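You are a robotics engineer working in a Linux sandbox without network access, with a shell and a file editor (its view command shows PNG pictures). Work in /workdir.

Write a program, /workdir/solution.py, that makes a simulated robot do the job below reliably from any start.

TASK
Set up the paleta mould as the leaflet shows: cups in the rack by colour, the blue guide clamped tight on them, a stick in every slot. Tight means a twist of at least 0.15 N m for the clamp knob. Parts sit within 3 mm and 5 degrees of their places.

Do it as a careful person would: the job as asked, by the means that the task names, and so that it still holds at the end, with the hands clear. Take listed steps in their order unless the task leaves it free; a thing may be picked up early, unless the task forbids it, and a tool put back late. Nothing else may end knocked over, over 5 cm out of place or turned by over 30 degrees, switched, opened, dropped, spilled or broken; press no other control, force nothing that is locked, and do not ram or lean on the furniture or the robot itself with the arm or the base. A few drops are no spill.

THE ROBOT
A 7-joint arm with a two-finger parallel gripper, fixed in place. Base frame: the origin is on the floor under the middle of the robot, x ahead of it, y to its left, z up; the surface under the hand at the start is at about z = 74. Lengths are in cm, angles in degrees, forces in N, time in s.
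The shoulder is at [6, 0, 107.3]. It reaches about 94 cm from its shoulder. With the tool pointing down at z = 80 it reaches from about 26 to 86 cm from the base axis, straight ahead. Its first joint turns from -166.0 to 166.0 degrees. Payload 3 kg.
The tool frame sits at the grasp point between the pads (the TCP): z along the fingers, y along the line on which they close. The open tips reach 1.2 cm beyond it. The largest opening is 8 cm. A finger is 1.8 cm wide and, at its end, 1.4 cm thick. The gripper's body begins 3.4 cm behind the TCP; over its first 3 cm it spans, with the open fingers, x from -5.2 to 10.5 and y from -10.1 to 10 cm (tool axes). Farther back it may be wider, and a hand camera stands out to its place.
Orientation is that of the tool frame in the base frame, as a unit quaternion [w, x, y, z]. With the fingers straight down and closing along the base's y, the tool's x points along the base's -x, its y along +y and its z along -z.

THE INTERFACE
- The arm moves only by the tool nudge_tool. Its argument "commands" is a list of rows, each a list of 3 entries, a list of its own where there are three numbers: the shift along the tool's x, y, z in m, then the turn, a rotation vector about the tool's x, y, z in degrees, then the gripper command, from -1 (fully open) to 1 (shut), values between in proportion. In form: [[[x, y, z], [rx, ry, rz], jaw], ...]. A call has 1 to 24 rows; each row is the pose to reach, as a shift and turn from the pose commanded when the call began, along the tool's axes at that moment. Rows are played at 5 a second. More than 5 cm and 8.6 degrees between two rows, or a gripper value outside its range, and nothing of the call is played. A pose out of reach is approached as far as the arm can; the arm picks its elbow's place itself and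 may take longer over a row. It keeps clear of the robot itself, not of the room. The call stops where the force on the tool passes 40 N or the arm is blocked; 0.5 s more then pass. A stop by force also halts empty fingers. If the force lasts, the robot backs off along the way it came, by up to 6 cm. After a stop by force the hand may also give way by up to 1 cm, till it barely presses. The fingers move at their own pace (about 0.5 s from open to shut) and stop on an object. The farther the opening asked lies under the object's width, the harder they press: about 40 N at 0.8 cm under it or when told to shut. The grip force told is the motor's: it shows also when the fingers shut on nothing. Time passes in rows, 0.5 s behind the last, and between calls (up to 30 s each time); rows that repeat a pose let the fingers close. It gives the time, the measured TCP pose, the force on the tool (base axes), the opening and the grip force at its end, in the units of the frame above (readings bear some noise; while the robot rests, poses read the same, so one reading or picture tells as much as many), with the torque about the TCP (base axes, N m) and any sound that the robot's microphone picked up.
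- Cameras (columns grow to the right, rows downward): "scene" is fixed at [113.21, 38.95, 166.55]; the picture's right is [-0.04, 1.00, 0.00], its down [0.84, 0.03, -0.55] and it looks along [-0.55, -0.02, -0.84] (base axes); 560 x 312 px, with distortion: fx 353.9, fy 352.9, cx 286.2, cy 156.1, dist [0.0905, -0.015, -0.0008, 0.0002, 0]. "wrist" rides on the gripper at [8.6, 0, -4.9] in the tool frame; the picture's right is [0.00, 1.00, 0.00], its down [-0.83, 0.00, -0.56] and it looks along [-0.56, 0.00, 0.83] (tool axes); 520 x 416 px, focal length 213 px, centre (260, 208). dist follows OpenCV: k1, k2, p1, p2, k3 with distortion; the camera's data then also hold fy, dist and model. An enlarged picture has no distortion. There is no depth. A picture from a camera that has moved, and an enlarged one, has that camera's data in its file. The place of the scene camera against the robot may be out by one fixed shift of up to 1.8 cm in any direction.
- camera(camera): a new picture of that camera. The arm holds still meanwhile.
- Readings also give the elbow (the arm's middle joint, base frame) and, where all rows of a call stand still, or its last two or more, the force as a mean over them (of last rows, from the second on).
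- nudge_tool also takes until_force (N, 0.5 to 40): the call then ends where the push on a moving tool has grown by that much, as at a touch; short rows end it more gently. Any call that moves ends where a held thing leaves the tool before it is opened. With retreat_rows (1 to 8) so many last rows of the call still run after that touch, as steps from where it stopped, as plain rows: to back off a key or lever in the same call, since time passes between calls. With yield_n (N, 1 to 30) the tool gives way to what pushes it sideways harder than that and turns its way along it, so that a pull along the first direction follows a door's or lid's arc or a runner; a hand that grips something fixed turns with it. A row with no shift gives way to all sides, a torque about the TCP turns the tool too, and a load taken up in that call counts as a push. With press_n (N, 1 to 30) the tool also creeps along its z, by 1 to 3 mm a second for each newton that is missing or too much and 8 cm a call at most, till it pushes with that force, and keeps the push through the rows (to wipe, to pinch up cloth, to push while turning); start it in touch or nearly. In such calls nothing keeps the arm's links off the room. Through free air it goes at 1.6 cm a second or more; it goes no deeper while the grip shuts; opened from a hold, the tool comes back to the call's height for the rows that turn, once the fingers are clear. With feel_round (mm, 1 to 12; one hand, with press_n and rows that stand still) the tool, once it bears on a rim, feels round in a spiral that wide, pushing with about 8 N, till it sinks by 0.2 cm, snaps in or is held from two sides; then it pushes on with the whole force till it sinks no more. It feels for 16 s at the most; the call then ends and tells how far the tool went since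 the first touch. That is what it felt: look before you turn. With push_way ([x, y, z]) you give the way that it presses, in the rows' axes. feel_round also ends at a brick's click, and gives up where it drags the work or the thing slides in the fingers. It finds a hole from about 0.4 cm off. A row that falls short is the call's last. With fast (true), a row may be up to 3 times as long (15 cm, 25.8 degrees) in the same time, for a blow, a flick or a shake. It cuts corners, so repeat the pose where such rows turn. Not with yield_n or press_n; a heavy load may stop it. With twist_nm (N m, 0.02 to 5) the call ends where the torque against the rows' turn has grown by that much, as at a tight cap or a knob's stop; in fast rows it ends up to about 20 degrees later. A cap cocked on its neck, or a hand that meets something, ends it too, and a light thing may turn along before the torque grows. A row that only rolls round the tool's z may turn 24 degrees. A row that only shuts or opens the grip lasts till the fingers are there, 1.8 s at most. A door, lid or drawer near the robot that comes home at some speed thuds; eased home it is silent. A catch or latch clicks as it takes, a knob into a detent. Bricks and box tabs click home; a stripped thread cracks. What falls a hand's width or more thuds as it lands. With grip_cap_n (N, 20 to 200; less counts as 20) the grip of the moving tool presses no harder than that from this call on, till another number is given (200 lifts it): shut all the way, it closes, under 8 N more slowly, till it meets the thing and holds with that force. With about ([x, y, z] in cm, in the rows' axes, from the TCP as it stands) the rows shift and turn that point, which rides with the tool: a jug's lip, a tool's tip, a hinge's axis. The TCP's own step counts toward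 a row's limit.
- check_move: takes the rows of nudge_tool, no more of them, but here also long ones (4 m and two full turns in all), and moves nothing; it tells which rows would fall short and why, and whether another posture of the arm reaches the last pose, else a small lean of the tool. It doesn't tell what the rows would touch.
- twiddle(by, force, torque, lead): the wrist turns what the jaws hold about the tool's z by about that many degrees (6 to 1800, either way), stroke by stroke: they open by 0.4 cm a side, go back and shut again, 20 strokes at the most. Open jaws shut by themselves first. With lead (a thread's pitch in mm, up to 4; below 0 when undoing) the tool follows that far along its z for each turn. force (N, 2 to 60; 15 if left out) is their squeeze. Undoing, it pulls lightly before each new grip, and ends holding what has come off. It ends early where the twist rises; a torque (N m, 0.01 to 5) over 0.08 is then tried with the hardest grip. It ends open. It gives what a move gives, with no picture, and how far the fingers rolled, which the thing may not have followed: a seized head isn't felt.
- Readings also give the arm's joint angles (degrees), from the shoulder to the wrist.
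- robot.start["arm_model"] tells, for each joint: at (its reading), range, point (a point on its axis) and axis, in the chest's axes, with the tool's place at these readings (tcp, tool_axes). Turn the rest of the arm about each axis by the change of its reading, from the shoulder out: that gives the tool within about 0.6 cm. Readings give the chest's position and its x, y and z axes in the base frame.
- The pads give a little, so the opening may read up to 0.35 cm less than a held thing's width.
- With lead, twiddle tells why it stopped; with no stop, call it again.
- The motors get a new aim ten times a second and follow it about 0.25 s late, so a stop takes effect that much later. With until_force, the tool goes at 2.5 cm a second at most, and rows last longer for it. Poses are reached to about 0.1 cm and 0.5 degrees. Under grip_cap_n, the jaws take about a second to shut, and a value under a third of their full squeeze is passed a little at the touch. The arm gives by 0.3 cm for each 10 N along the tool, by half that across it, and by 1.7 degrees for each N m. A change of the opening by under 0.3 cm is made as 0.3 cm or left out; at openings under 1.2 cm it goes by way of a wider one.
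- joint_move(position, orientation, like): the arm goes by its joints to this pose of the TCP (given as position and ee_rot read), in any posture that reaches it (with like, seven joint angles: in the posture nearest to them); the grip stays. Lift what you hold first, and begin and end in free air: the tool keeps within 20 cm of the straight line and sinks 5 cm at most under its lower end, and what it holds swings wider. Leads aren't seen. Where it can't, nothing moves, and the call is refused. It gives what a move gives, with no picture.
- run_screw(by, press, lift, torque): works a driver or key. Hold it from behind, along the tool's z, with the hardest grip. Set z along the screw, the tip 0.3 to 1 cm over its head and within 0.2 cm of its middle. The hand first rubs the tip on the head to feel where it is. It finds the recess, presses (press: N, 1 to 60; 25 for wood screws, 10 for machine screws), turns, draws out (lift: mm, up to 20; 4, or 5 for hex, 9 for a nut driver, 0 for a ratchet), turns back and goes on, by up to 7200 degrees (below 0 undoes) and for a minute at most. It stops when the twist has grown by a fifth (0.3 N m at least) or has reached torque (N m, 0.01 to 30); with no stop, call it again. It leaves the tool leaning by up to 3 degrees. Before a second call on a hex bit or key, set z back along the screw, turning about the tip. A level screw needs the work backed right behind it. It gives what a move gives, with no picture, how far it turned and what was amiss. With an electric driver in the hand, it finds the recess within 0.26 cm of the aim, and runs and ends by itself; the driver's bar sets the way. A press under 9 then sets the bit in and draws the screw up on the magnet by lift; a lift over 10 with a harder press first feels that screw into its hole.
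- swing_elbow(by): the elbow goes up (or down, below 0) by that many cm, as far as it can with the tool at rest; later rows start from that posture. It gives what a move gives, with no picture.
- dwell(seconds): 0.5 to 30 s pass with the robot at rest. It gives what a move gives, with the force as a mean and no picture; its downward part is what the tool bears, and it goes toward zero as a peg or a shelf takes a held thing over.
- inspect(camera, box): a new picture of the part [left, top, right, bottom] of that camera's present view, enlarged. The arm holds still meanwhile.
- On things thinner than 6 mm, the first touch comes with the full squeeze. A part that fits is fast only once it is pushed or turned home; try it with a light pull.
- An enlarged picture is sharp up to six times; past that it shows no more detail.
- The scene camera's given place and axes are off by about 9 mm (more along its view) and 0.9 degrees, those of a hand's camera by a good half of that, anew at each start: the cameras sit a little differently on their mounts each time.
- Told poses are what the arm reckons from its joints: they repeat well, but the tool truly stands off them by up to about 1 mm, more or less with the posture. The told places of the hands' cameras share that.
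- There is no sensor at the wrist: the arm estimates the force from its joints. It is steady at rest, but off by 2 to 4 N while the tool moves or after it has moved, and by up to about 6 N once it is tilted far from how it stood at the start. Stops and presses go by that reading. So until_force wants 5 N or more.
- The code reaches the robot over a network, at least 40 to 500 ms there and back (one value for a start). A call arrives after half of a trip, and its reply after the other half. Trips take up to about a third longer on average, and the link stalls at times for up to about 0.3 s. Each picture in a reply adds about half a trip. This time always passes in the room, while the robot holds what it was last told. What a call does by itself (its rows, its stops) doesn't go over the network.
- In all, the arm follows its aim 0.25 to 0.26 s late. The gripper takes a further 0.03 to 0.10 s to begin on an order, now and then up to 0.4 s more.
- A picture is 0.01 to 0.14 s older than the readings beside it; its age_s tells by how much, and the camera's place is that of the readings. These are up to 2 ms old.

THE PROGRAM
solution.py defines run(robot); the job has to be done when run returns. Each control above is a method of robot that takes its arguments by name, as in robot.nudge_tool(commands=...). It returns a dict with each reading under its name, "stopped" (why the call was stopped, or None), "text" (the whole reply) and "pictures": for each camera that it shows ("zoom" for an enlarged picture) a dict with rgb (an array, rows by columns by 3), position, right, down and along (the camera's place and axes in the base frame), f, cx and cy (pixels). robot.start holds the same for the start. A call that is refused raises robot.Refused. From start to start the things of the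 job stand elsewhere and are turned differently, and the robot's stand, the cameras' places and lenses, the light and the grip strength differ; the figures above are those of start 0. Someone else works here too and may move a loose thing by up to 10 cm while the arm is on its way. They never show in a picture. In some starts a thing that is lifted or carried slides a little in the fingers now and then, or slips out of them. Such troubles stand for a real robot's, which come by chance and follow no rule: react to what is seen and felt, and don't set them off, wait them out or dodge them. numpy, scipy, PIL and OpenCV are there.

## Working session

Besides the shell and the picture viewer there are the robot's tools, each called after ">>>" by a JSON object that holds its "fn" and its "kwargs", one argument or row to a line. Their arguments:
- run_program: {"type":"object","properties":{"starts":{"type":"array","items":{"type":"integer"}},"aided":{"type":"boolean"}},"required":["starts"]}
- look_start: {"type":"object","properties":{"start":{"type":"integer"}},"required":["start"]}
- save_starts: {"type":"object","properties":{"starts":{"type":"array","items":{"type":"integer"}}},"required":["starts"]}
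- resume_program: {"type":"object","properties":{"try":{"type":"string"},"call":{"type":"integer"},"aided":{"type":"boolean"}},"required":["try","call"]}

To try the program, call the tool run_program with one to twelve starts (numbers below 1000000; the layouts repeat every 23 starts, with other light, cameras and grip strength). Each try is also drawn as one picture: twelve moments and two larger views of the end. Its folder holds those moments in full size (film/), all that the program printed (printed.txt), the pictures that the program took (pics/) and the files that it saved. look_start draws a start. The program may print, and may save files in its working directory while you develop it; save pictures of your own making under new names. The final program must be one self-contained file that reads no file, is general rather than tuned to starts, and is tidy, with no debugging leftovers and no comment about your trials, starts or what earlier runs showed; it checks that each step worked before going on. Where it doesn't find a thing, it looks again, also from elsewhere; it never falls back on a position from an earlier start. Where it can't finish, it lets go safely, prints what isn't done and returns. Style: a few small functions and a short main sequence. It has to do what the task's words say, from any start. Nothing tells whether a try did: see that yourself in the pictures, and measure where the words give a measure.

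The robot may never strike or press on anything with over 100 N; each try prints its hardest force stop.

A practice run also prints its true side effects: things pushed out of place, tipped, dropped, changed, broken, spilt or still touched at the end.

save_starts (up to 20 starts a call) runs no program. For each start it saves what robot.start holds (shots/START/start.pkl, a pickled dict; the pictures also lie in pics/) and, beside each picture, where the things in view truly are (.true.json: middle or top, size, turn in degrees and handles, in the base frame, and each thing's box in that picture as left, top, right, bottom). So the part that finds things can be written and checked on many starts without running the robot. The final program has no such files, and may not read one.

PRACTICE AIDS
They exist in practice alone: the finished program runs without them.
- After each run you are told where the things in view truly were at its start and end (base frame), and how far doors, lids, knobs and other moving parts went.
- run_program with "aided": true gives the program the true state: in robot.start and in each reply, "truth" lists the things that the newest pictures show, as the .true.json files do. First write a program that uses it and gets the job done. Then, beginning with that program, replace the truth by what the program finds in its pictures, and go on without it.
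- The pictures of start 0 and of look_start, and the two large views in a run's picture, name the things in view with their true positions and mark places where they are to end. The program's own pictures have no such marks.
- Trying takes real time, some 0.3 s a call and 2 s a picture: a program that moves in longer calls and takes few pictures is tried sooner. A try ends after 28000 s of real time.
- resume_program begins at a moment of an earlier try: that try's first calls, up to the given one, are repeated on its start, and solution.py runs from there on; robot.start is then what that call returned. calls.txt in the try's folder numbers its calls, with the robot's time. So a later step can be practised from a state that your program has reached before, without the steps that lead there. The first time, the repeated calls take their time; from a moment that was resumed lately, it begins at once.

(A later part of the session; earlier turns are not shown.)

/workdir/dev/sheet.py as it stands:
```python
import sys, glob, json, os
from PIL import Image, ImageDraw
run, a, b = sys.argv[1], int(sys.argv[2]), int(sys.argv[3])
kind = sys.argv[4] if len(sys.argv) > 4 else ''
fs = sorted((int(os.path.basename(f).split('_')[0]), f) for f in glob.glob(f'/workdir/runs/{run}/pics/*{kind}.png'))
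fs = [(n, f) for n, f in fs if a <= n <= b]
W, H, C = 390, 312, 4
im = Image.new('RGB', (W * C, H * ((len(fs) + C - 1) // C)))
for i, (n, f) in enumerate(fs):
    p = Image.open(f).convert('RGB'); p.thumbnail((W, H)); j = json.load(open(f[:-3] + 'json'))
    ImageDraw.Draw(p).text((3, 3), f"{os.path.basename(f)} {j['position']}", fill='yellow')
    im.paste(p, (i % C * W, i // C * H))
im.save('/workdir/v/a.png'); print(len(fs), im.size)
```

```bash
cd /workdir; for d in runs/073_*; do echo $d; grep -i "twiddle" $d/calls.txt | cut -c1-220; done; grep -n "open(\|import \|print(" solution.py
```

```text
runs/073_start1047
484 758.0 s twiddle
487 799.4 s twiddle
490 841.4 s twiddle
493 882.5 s twiddle
496 897.3 s twiddle
538 1006.2 s twiddle
541 1047.8 s twiddle
544 1090.9 s twiddle
547 1132.5 s twiddle
550 1147.3 s twiddle
runs/073_start1048
487 988.5 s twiddle
490 1029.8 s twiddle
493 1070.8 s twiddle
496 1112.5 s twiddle
499 1128.2 s twiddle
576 1309.3 s twiddle
579 1351.4 s twiddle
582 1392.8 s twiddle
585 1434.5 s twiddle
588 1449.8 s twiddle
runs/073_start1049
801 1168.0 s twiddle
804 1208.0 s twiddle
807 1248.2 s twiddle
810 1287.8 s twiddle
813 1305.2 s twiddle
914 1469.0 s twiddle
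917 1510.4 s twiddle
920 1551.6 s twiddle
923 1599.5 s twiddle
runs/073_start1050
391 635.5 s twiddle
394 677.1 s twiddle
397 718.9 s twiddle
400 760.4 s twiddle
403 775.0 s twiddle
451 888.7 s twiddle
454 929.8 s twiddle
457 970.7 s twiddle
460 1012.0 s twiddle
463 1026.1 s twiddle
runs/073_start1051
runs/073_start1052
422 638.6 s twiddle
425 676.9 s twiddle
428 716.9 s twiddle
431 755.4 s twiddle
434 772.1 s twiddle
475 860.2 s twiddle
478 900.1 s twiddle
481 939.5 s twiddle
484 984.9 s twiddle
runs/073_start1053
492 778.5 s twiddle
495 820.2 s twiddle
498 862.1 s twiddle
501 903.9 s twiddle
504 919.2 s twiddle
545 1010.5 s twiddle
548 1052.7 s twiddle
551 1095.0 s twiddle
554 1137.2 s twiddle
557 1151.7 s twiddle
runs/073_start1054
359 622.1 s twiddle
362 663.5 s twiddle
365 704.5 s twiddle
368 746.2 s twiddle
371 761.7 s twiddle
410 852.8 s twiddle
413 895.5 s twiddle
416 937.6 s twiddle
419 979.6 s twiddle
422 993.9 s twiddle
runs/073_start1055
397 675.5 s twiddle
400 716.9 s twiddle
403 758.0 s twiddle
406 799.3 s twiddle
409 813.9 s twiddle
519 1016.8 s twiddle
522 1058.6 s twiddle
525 1100.3 s twiddle
528 1142.9 s twiddle
531 1160.7 s twiddle
runs/073_start1056
419 698.3 s twiddle
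422 739.1 s twiddle
425 779.5 s twiddle
428 820.0 s twiddle
431 834.2 s twiddle
509 979.4 s twiddle
512 1020.4 s twiddle
515 1062.0 s twiddle
518 1103.1 s twiddle
521 1117.5 s twiddle
runs/073_start1057
603 924.2 s twiddle
606 965.4 s twiddle
609 1006.6 s twiddle
612 1046.4 s twiddle
615 1059.4 s twiddle
658 1154.7 s twiddle
661 1195.2 s twiddle
664 1235.6 s twiddle
667 1276.3 s twiddle
670 1290.2 s twiddle
runs/073_start1058
527 1056.2 s twiddle
530 1097.3 s twiddle
533 1138.4 s twiddle
536 1179.8 s twiddle
539 1195.5 s twiddle
711 1590.4 s twiddle
714 1631.9 s twiddle
717 1673.4 s twiddle
720 1715.2 s twiddle
723 1730.0 s twiddle
5:import contextlib
6:import copy
7:import itertools
8:from collections import namedtuple
10:import cv2
11:import numpy as np
12:from scipy.ndimage import binary_fill_holes
13:from scipy.optimize import least_squares
14:from scipy.spatial import ConvexHull
15:from scipy.spatial.transform import Rotation
2368:        print("The mould is set up.")
2370:        print(f"Not done: {', '.join(name for name, _ in left)} ({trouble}).")
```

```bash
cd /workdir; sed -n 368,424p runs/073_start1051/calls.txt | tr '\n' ';'; ls runs/073_start1051/pics | grep png | tail -110 | tr '\n' ' '; echo; awk '$2>285 && $2<420' runs/073_start1051/calls.txt | tr '\n' ';'
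```

```text
368 577.2 s joint_move;369 578.3 s nudge_tool;370 578.5 s camera;371 578.9 s inspect;372 579.3 s camera;373 580.6 s nudge_tool;374 586.1 s nudge_tool;375 589.5 s nudge_tool;376 591.0 s nudge_tool;377 592.4 s nudge_tool;378 592.7 s camera;379 593.0 s inspect;380 594.7 s nudge_tool;381 599.9 s nudge_tool;382 601.5 s joint_move;383 602.6 s joint_move;384 602.8 s camera;385 603.1 s inspect;386 605.7 s nudge_tool;387 606.9 s joint_move;388 607.1 s camera;389 607.5 s inspect;390 610.0 s nudge_tool;391 611.2 s joint_move;392 611.4 s camera;393 611.7 s inspect;394 615.8 s nudge_tool;395 618.6 s nudge_tool;396 619.9 s joint_move;397 621.1 s nudge_tool;398 621.3 s camera;399 621.6 s inspect;400 622.9 s nudge_tool;401 627.5 s nudge_tool;402 629.6 s nudge_tool;403 631.5 s nudge_tool;404 632.9 s nudge_tool;405 635.5 s nudge_tool;406 636.8 s joint_move;407 637.0 s camera;408 637.3 s inspect;409 640.6 s nudge_tool;410 642.0 s joint_move;411 642.2 s camera;412 642.5 s inspect;413 645.9 s nudge_tool;414 647.1 s joint_move;415 647.4 s camera;416 647.7 s inspect;417 656.6 s nudge_tool;418 658.1 s joint_move;419 659.4 s joint_move;420 659.6 s camera;421 659.9 s inspect;422 661.6 s nudge_tool;423 663.0 s nudge_tool;424 664.2 s nudge_tool;273_wrist.png 274_zoom.png 277_wrist.png 278_zoom.png 281_wrist.png 282_zoom.png 288_wrist.png 289_zoom.png 293_wrist.png 294_zoom.png 297_wrist.png 298_zoom.png 301_wrist.png 302_zoom.png 306_wrist.png 307_zoom.png 310_wrist.png 311_zoom.png 320_wrist.png 321_zoom.png 334_wrist.png 335_zoom.png 338_wrist.png 339_zoom.png 342_wrist.png 343_zoom.png 348_wrist.png 349_zoom.png 354_wrist.png 355_zoom.png 367_wrist.png 368_zoom.png 369_wrist.png 375_wrist.png 376_zoom.png 381_wrist.png 382_zoom.png 386_wrist.png 387_zoom.png 390_wrist.png 391_zoom.png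 396_wrist.png 397_zoom.png 402_wrist.png 403_zoom.png 409_wrist.png 410_zoom.png 411_wrist.png 417_wrist.png 418_zoom.png 423_wrist.png 424_zoom.png 428_wrist.png 429_zoom.png 432_wrist.png 433_zoom.png 438_wrist.png 439_zoom.png 447_wrist.png 448_zoom.png 452_wrist.png 453_zoom.png 456_wrist.png 457_zoom.png 461_wrist.png 462_zoom.png 466_wrist.png 467_zoom.png 470_wrist.png 471_zoom.png 474_wrist.png 475_zoom.png 479_wrist.png 480_zoom.png 483_wrist.png 484_zoom.png 487_wrist.png 488_zoom.png 491_wrist.png 492_zoom.png 495_wrist.png 496_zoom.png 499_wrist.png 500_zoom.png 503_wrist.png 504_zoom.png 507_wrist.png 508_zoom.png 511_wrist.png 512_zoom.png 515_wrist.png 516_zoom.png 519_wrist.png 520_zoom.png 524_wrist.png 525_zoom.png 528_wrist.png 529_zoom.png 532_wrist.png 533_zoom.png 536_wrist.png 537_zoom.png 540_wrist.png 541_zoom.png 544_wrist.png 545_zoom.png 548_wrist.png 549_zoom.png 552_wrist.png 553_zoom.png 
163 287.1 s nudge_tool;164 288.3 s nudge_tool;165 288.5 s camera;166 288.8 s inspect;167 290.1 s nudge_tool;168 292.2 s nudge_tool;169 293.3 s nudge_tool;170 293.5 s camera;171 293.8 s inspect;172 295.1 s nudge_tool;173 297.2 s nudge_tool;174 298.4 s nudge_tool;175 298.6 s camera;176 299.0 s inspect;177 300.4 s nudge_tool;178 302.5 s nudge_tool;179 303.6 s nudge_tool;180 303.8 s camera;181 304.1 s inspect;182 305.4 s nudge_tool;183 307.4 s nudge_tool;184 308.6 s nudge_tool;185 308.8 s camera;186 309.1 s inspect;187 310.4 s nudge_tool;188 312.5 s nudge_tool;189 313.6 s nudge_tool;190 313.8 s camera;191 314.1 s inspect;192 315.5 s nudge_tool;193 317.5 s nudge_tool;194 318.6 s nudge_tool;195 318.8 s camera;196 319.2 s inspect;197 320.5 s nudge_tool;198 322.8 s nudge_tool;199 323.9 s nudge_tool;200 324.1 s camera;201 324.4 s inspect;202 325.7 s nudge_tool;203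 327.8 s nudge_tool;204 328.9 s nudge_tool;205 329.1 s camera;206 329.4 s inspect;207 330.9 s nudge_tool;208 333.1 s nudge_tool;209 334.2 s nudge_tool;210 334.4 s camera;211 334.7 s inspect;212 336.4 s nudge_tool;213 337.5 s joint_move;214 341.6 s nudge_tool;215 342.9 s joint_move;216 343.1 s camera;217 346.5 s nudge_tool;218 346.7 s camera;219 352.3 s nudge_tool;220 352.5 s camera;221 355.7 s nudge_tool;222 356.7 s joint_move;223 357.6 s nudge_tool;224 357.8 s camera;225 366.1 s nudge_tool;226 367.7 s joint_move;227 368.8 s joint_move;228 370.7 s nudge_tool;229 371.9 s nudge_tool;230 376.3 s nudge_tool;231 377.9 s nudge_tool;232 379.4 s nudge_tool;233 380.8 s nudge_tool;234 386.1 s nudge_tool;235 387.5 s joint_move;236 388.4 s nudge_tool;237 388.6 s camera;238 389.0 s inspect;239 391.9 s nudge_tool;240 393.1 s joint_move;241 393.3 s camera;242 393.6 s inspect;243 396.6 s nudge_tool;244 397.8 s joint_move;245 398.0 s camera;246 398.3 s inspect;247 401.6 s nudge_tool;248 403.3 s nudge_tool;249 403.5 s camera;250 403.9 s inspect;251 405.3 s nudge_tool;252 409.9 s nudge_tool;253 412.0 s nudge_tool;254 413.7 s nudge_tool;255 414.0 s camera;256 414.3 s inspect;257 416.4 s nudge_tool;
```

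View /workdir/runs/073_start1049/film.png

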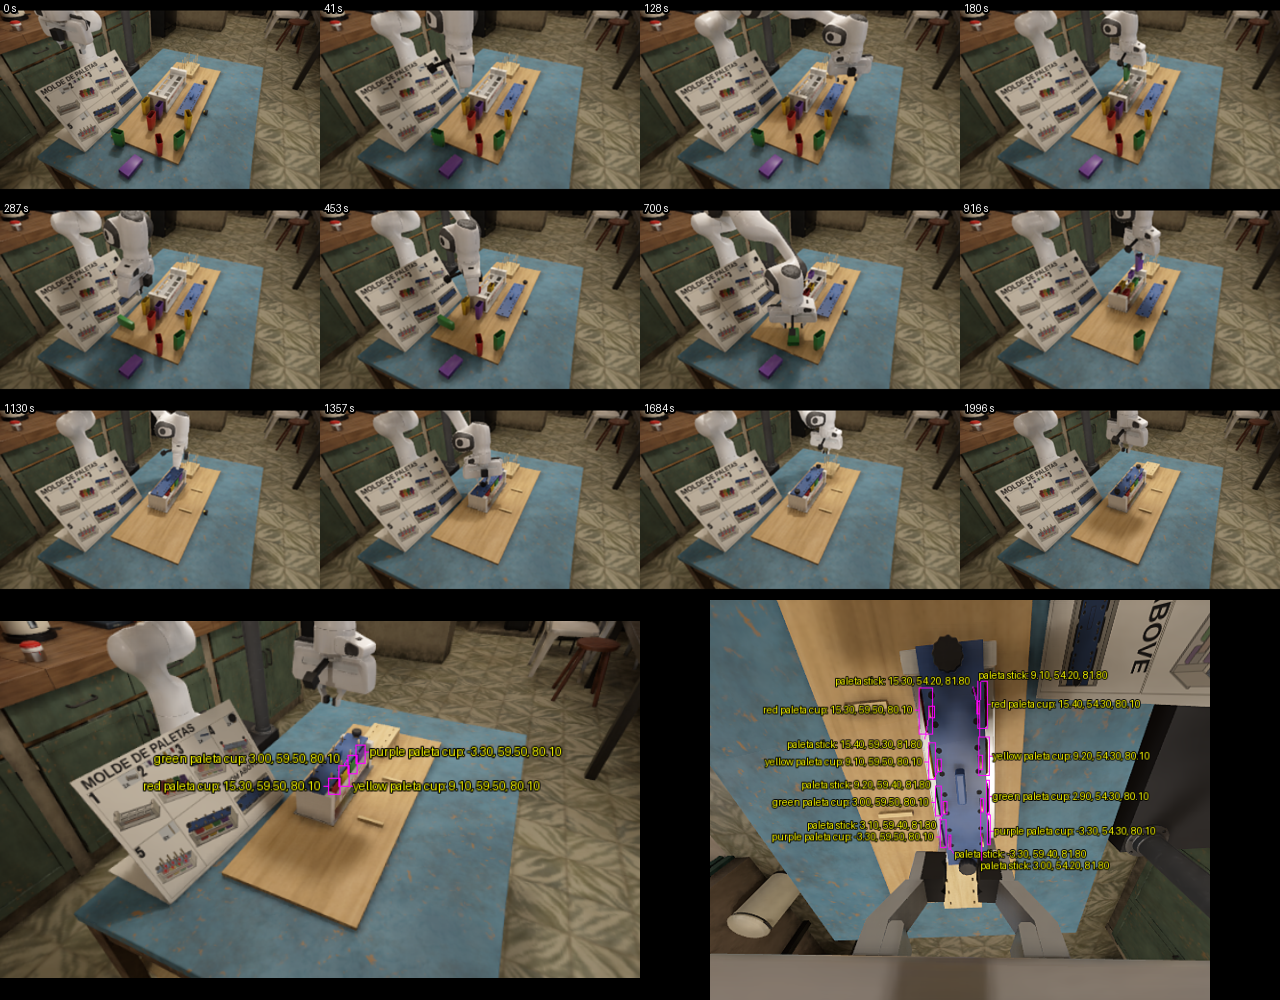

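View /workdir/runs/073_start1058/film.png

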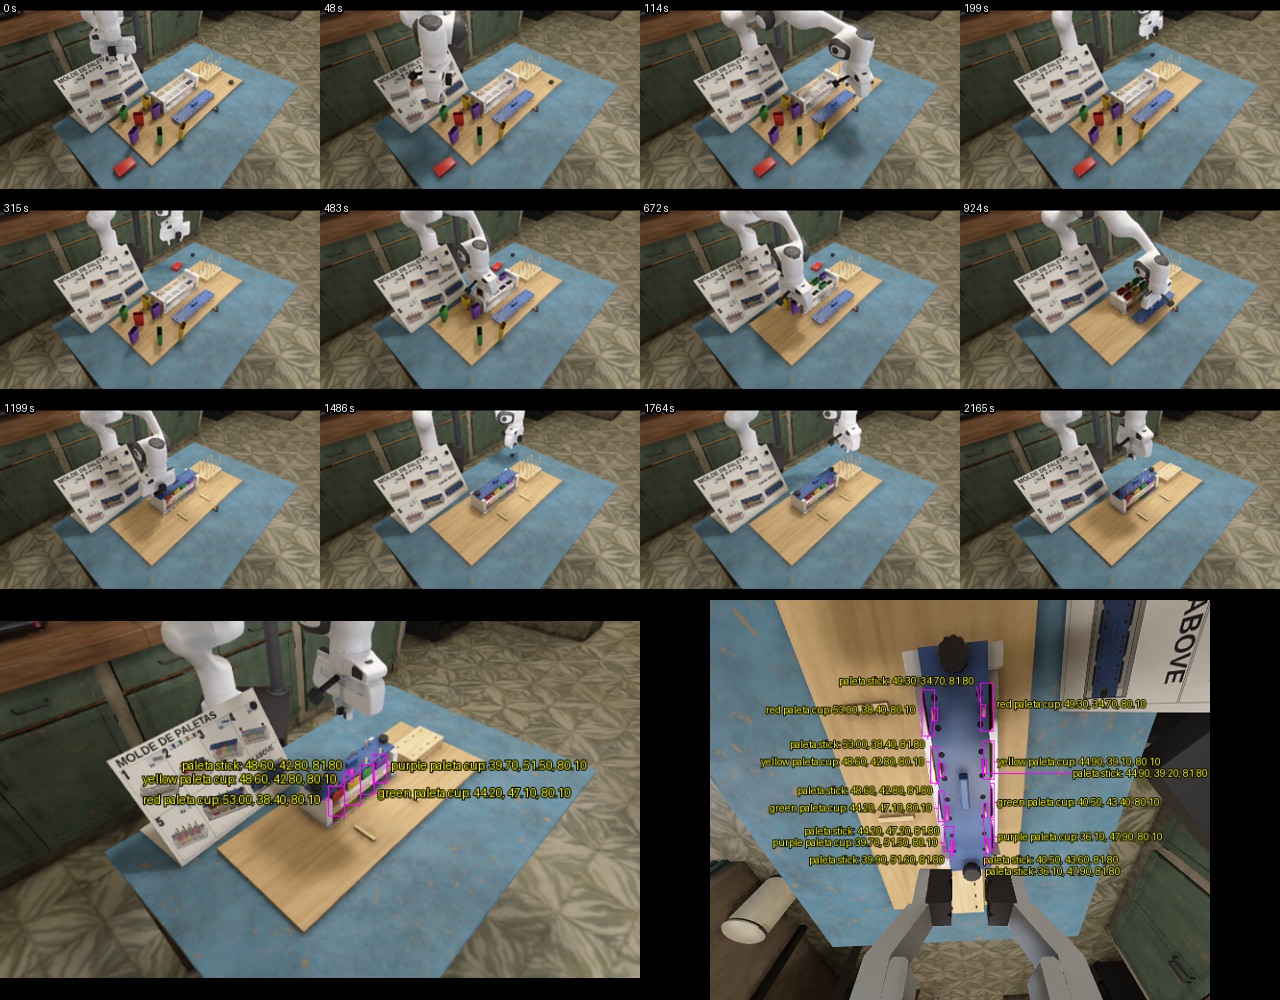

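View /workdir/runs/073_start1057/film.png

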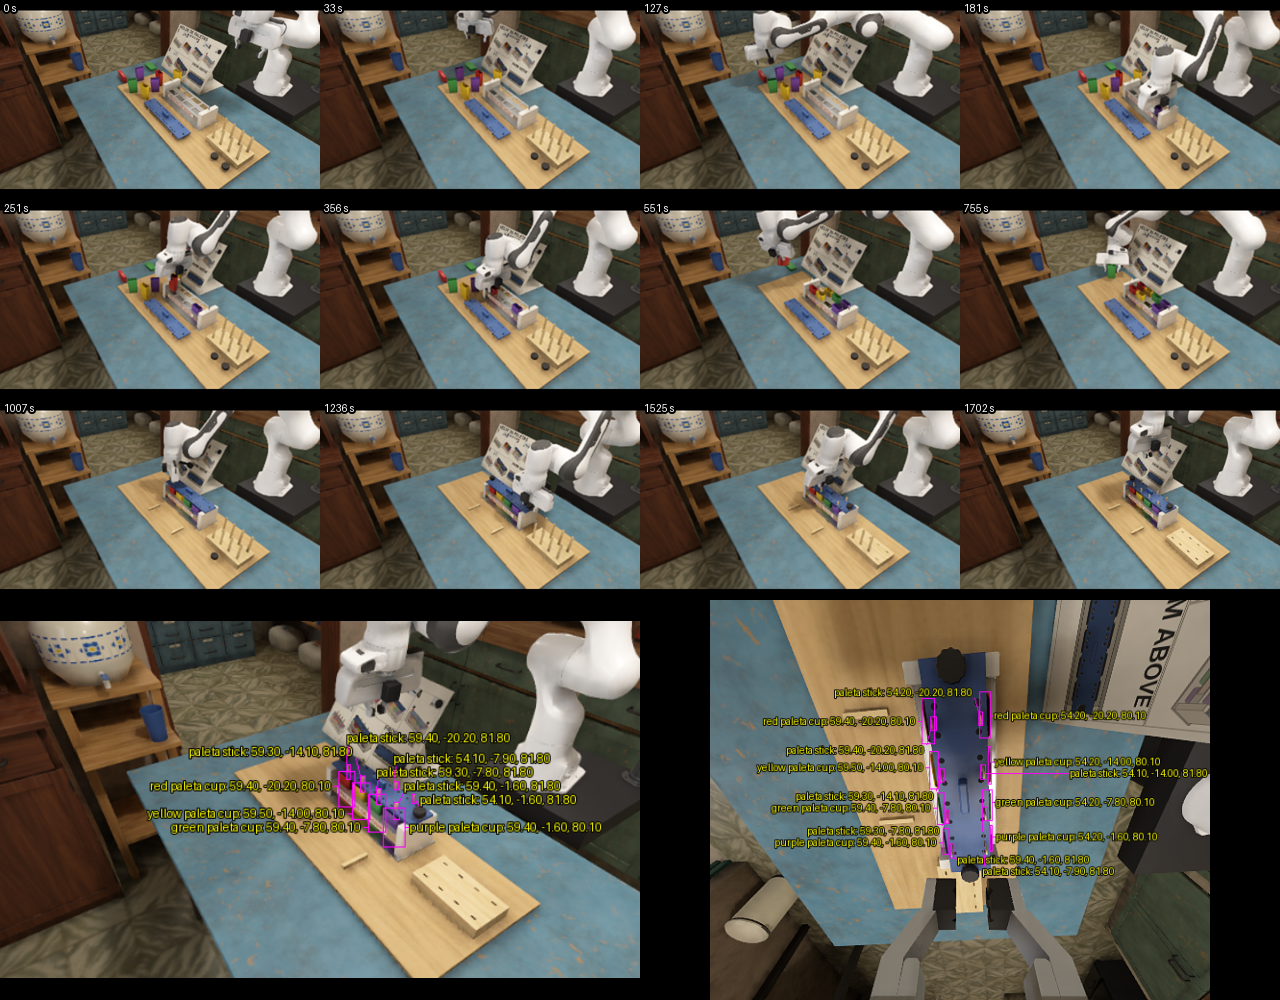

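```bash
cd /workdir; python3 dev/sheet.py 073_start1051 409 457; cp v/a.png v/r1051_red.png; python3 dev/sheet.py 073_start1051 170 275 wrist; cp v/a.png v/r1051_green.png; awk '$2>170 && $2<290' runs/073_start1049/calls.txt | tr '\n' ';'; python3 dev/sheet.py 073_start1049 100 190 wrist; cp v/a.png v/r1049_green.png
```

```text
19 (1560, 1560)
19 (1560, 1560)
102 170.5 s nudge_tool;103 174.5 s nudge_tool;104 175.4 s nudge_tool;105 175.5 s camera;106 175.6 s inspect;107 176.7 s nudge_tool;108 178.8 s nudge_tool;109 179.7 s nudge_tool;110 179.8 s camera;111 179.9 s inspect;112 181.1 s nudge_tool;113 183.5 s nudge_tool;114 184.4 s nudge_tool;115 184.5 s camera;116 184.6 s inspect;117 185.7 s nudge_tool;118 187.3 s nudge_tool;119 188.3 s nudge_tool;120 188.4 s camera;121 188.5 s inspect;122 189.6 s nudge_tool;123 191.8 s nudge_tool;124 192.8 s nudge_tool;125 192.8 s camera;126 192.9 s inspect;127 194.1 s nudge_tool;128 195.9 s nudge_tool;129 196.9 s nudge_tool;130 197.0 s camera;131 197.1 s inspect;132 198.2 s nudge_tool;133 199.9 s nudge_tool;134 200.8 s nudge_tool;135 200.9 s camera;136 201.0 s inspect;137 202.1 s nudge_tool;138 204.1 s nudge_tool;139 205.1 s nudge_tool;140 205.2 s camera;141 205.2 s inspect;142 206.4 s nudge_tool;143 208.3 s nudge_tool;144 209.2 s nudge_tool;145 209.3 s camera;146 209.4 s inspect;147 210.5 s nudge_tool;148 212.6 s nudge_tool;149 213.5 s nudge_tool;150 213.6 s camera;151 213.7 s inspect;152 215.2 s nudge_tool;153 216.4 s joint_move;154 219.7 s nudge_tool;155 220.9 s joint_move;156 221.0 s camera;157 224.1 s nudge_tool;158 224.2 s camera;159 229.6 s nudge_tool;160 230.4 s nudge_tool;161 230.5 s camera;162 233.6 s nudge_tool;163 234.6 s joint_move;164 234.6 s camera;165 241.8 s nudge_tool;166 243.1 s joint_move;167 244.7 s nudge_tool;168 245.7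 s nudge_tool;169 249.0 s nudge_tool;170 250.3 s nudge_tool;171 251.7 s nudge_tool;172 252.9 s nudge_tool;173 257.0 s nudge_tool;174 257.0 s camera;175 257.1 s inspect;176 259.9 s nudge_tool;177 260.7 s joint_move;178 260.8 s camera;179 260.9 s inspect;180 263.7 s nudge_tool;181 264.8 s joint_move;182 264.8 s camera;183 264.9 s inspect;184 268.1 s nudge_tool;185 270.9 s nudge_tool;186 271.9 s joint_move;187 272.9 s nudge_tool;188 273.0 s camera;189 273.1 s inspect;190 274.2 s nudge_tool;191 278.6 s nudge_tool;192 280.4 s nudge_tool;193 281.9 s nudge_tool;194 282.0 s camera;195 282.1 s inspect;196 284.1 s nudge_tool;197 287.0 s nudge_tool;198 288.4 s joint_move;17 (1560, 1560)
```

View /workdir/v/r1051_red.png

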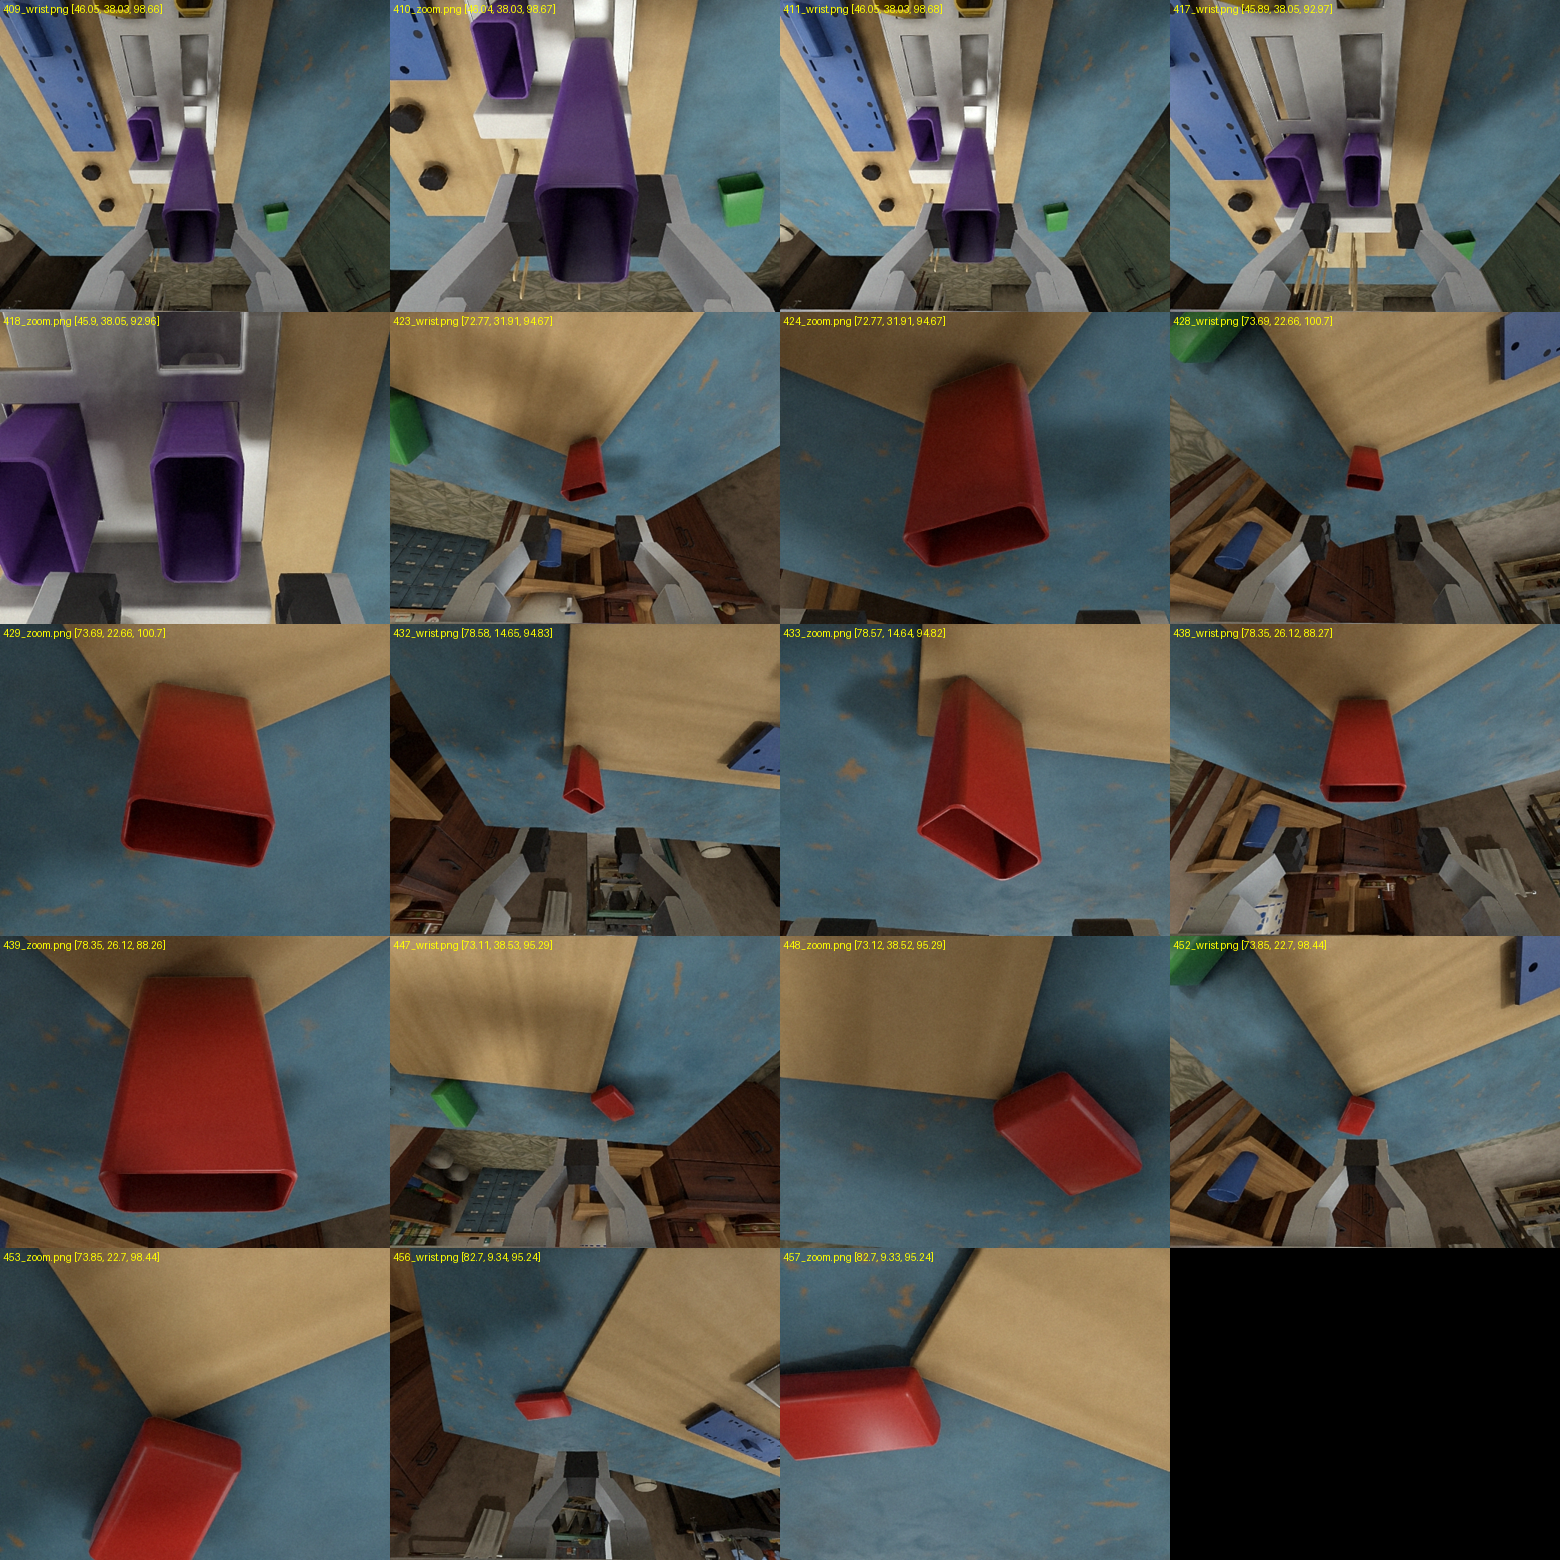

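View /workdir/v/r1051_green.png

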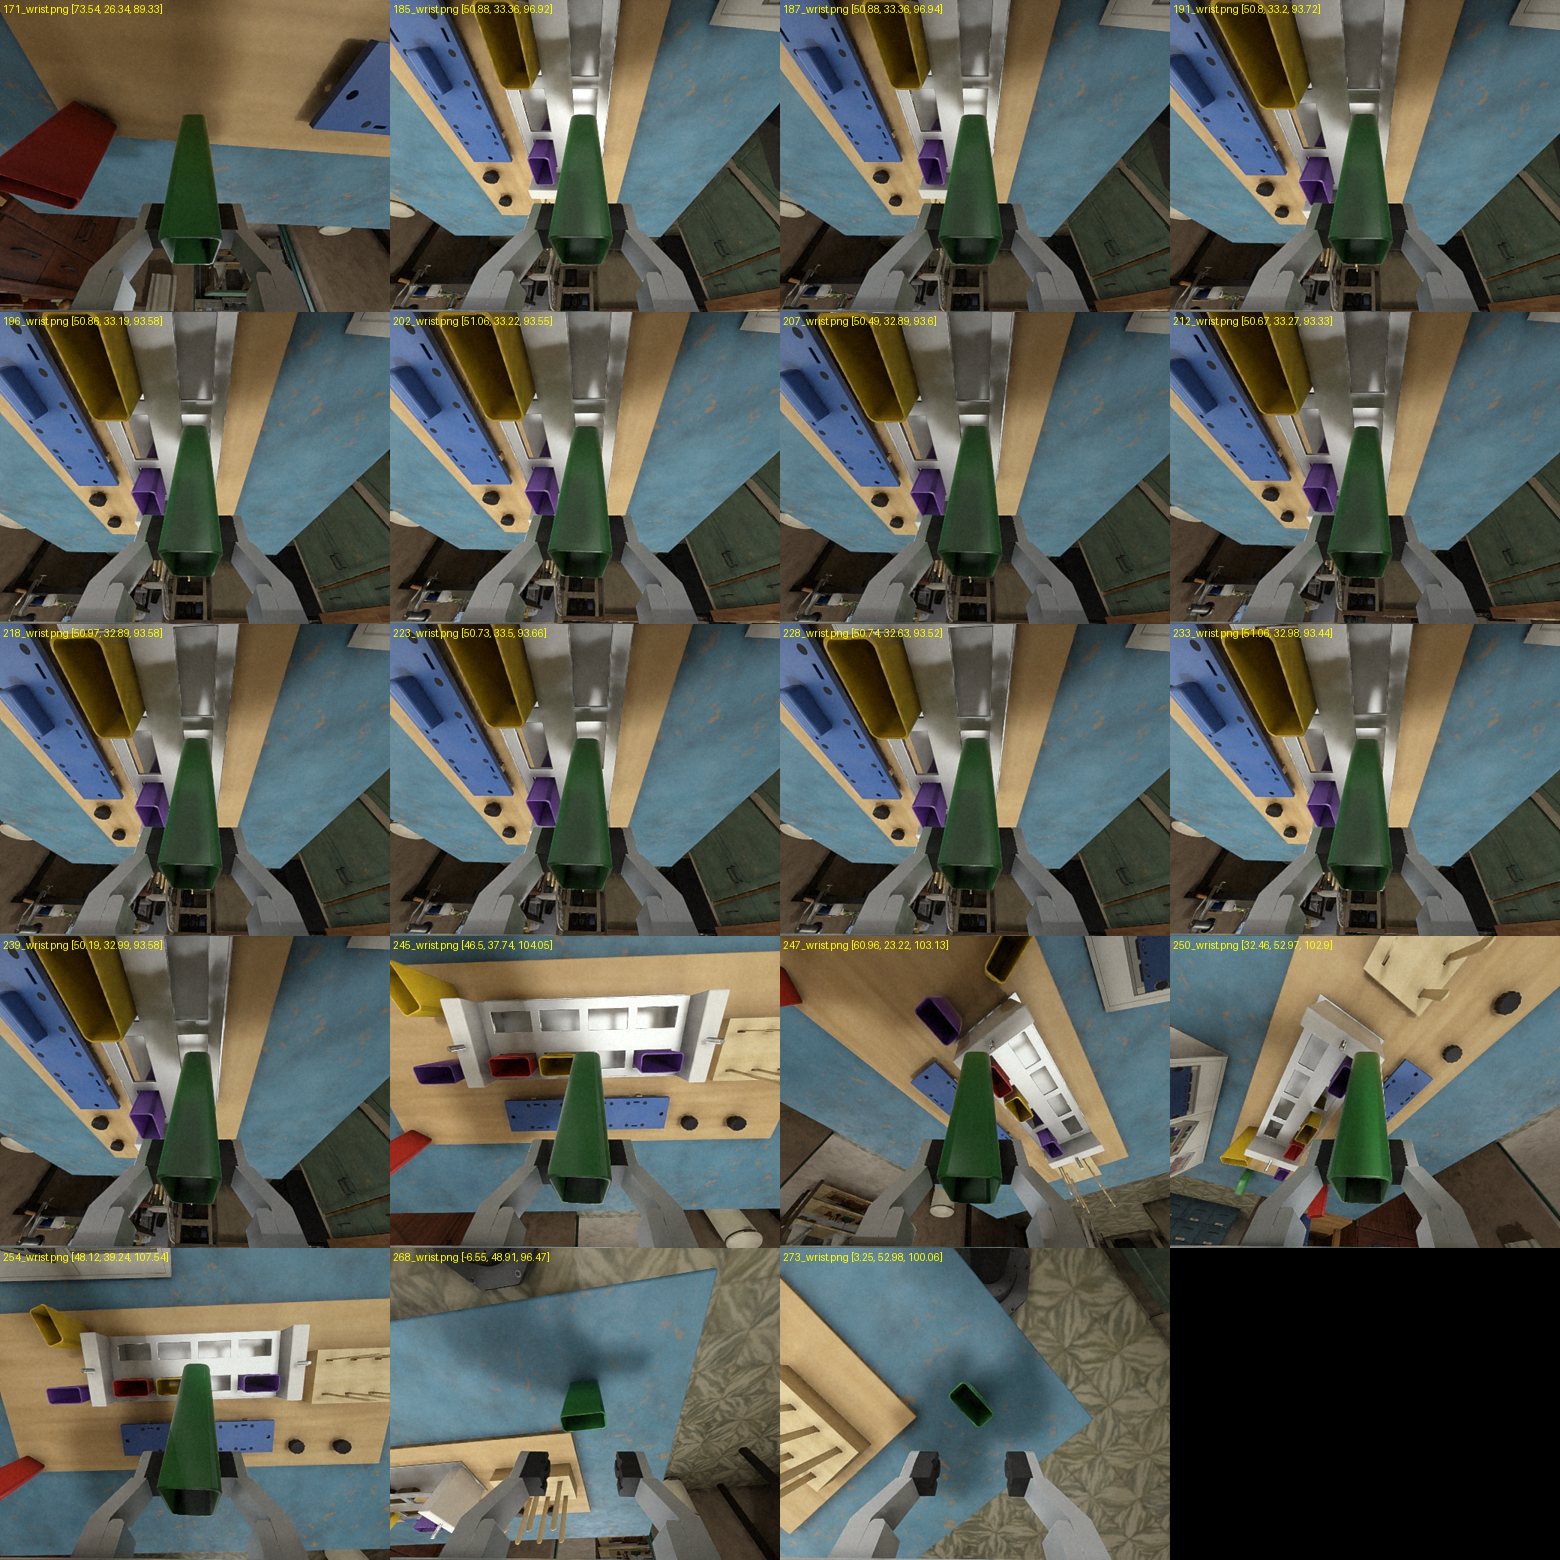

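View /workdir/v/r1049_green.png

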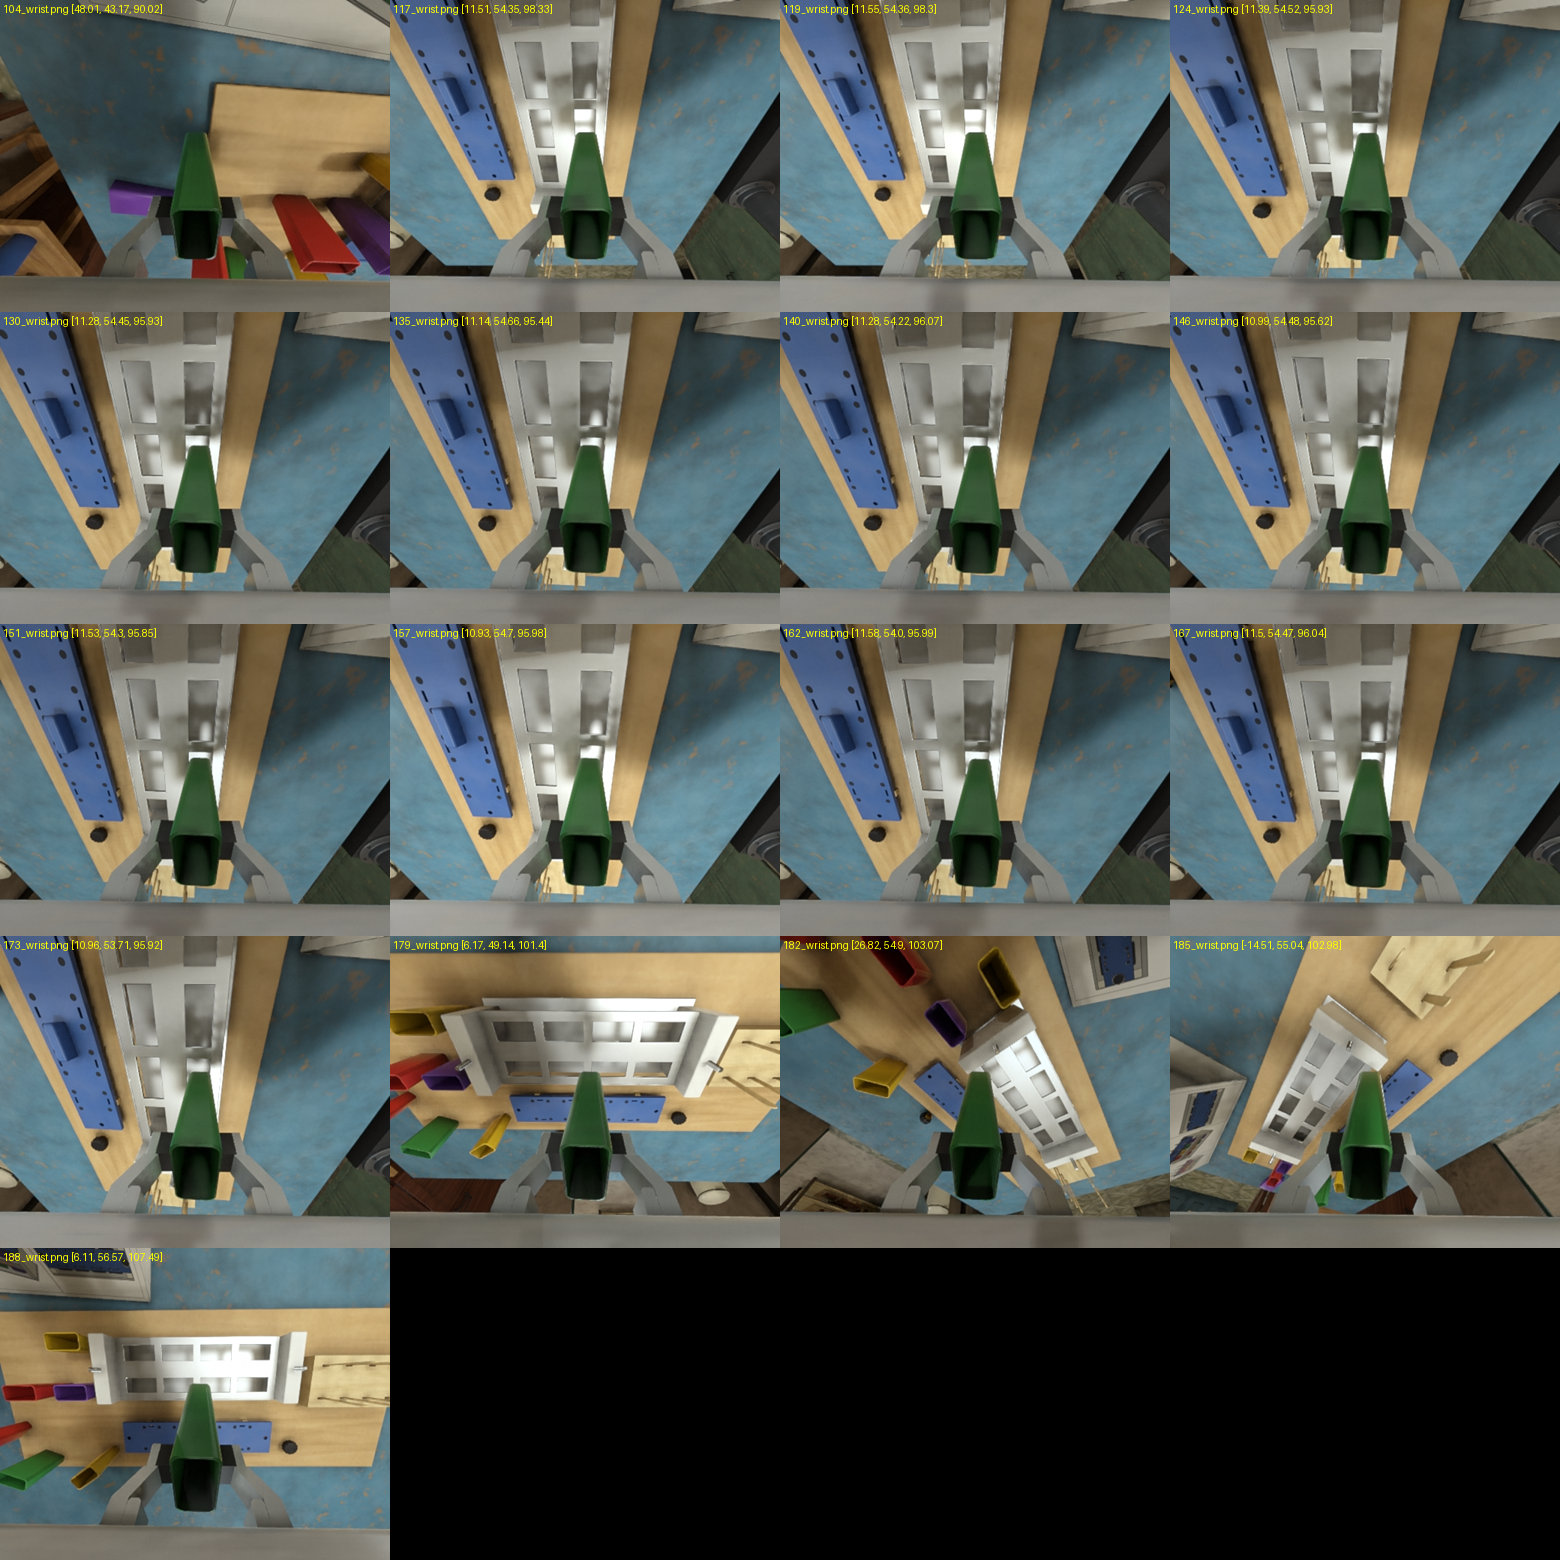

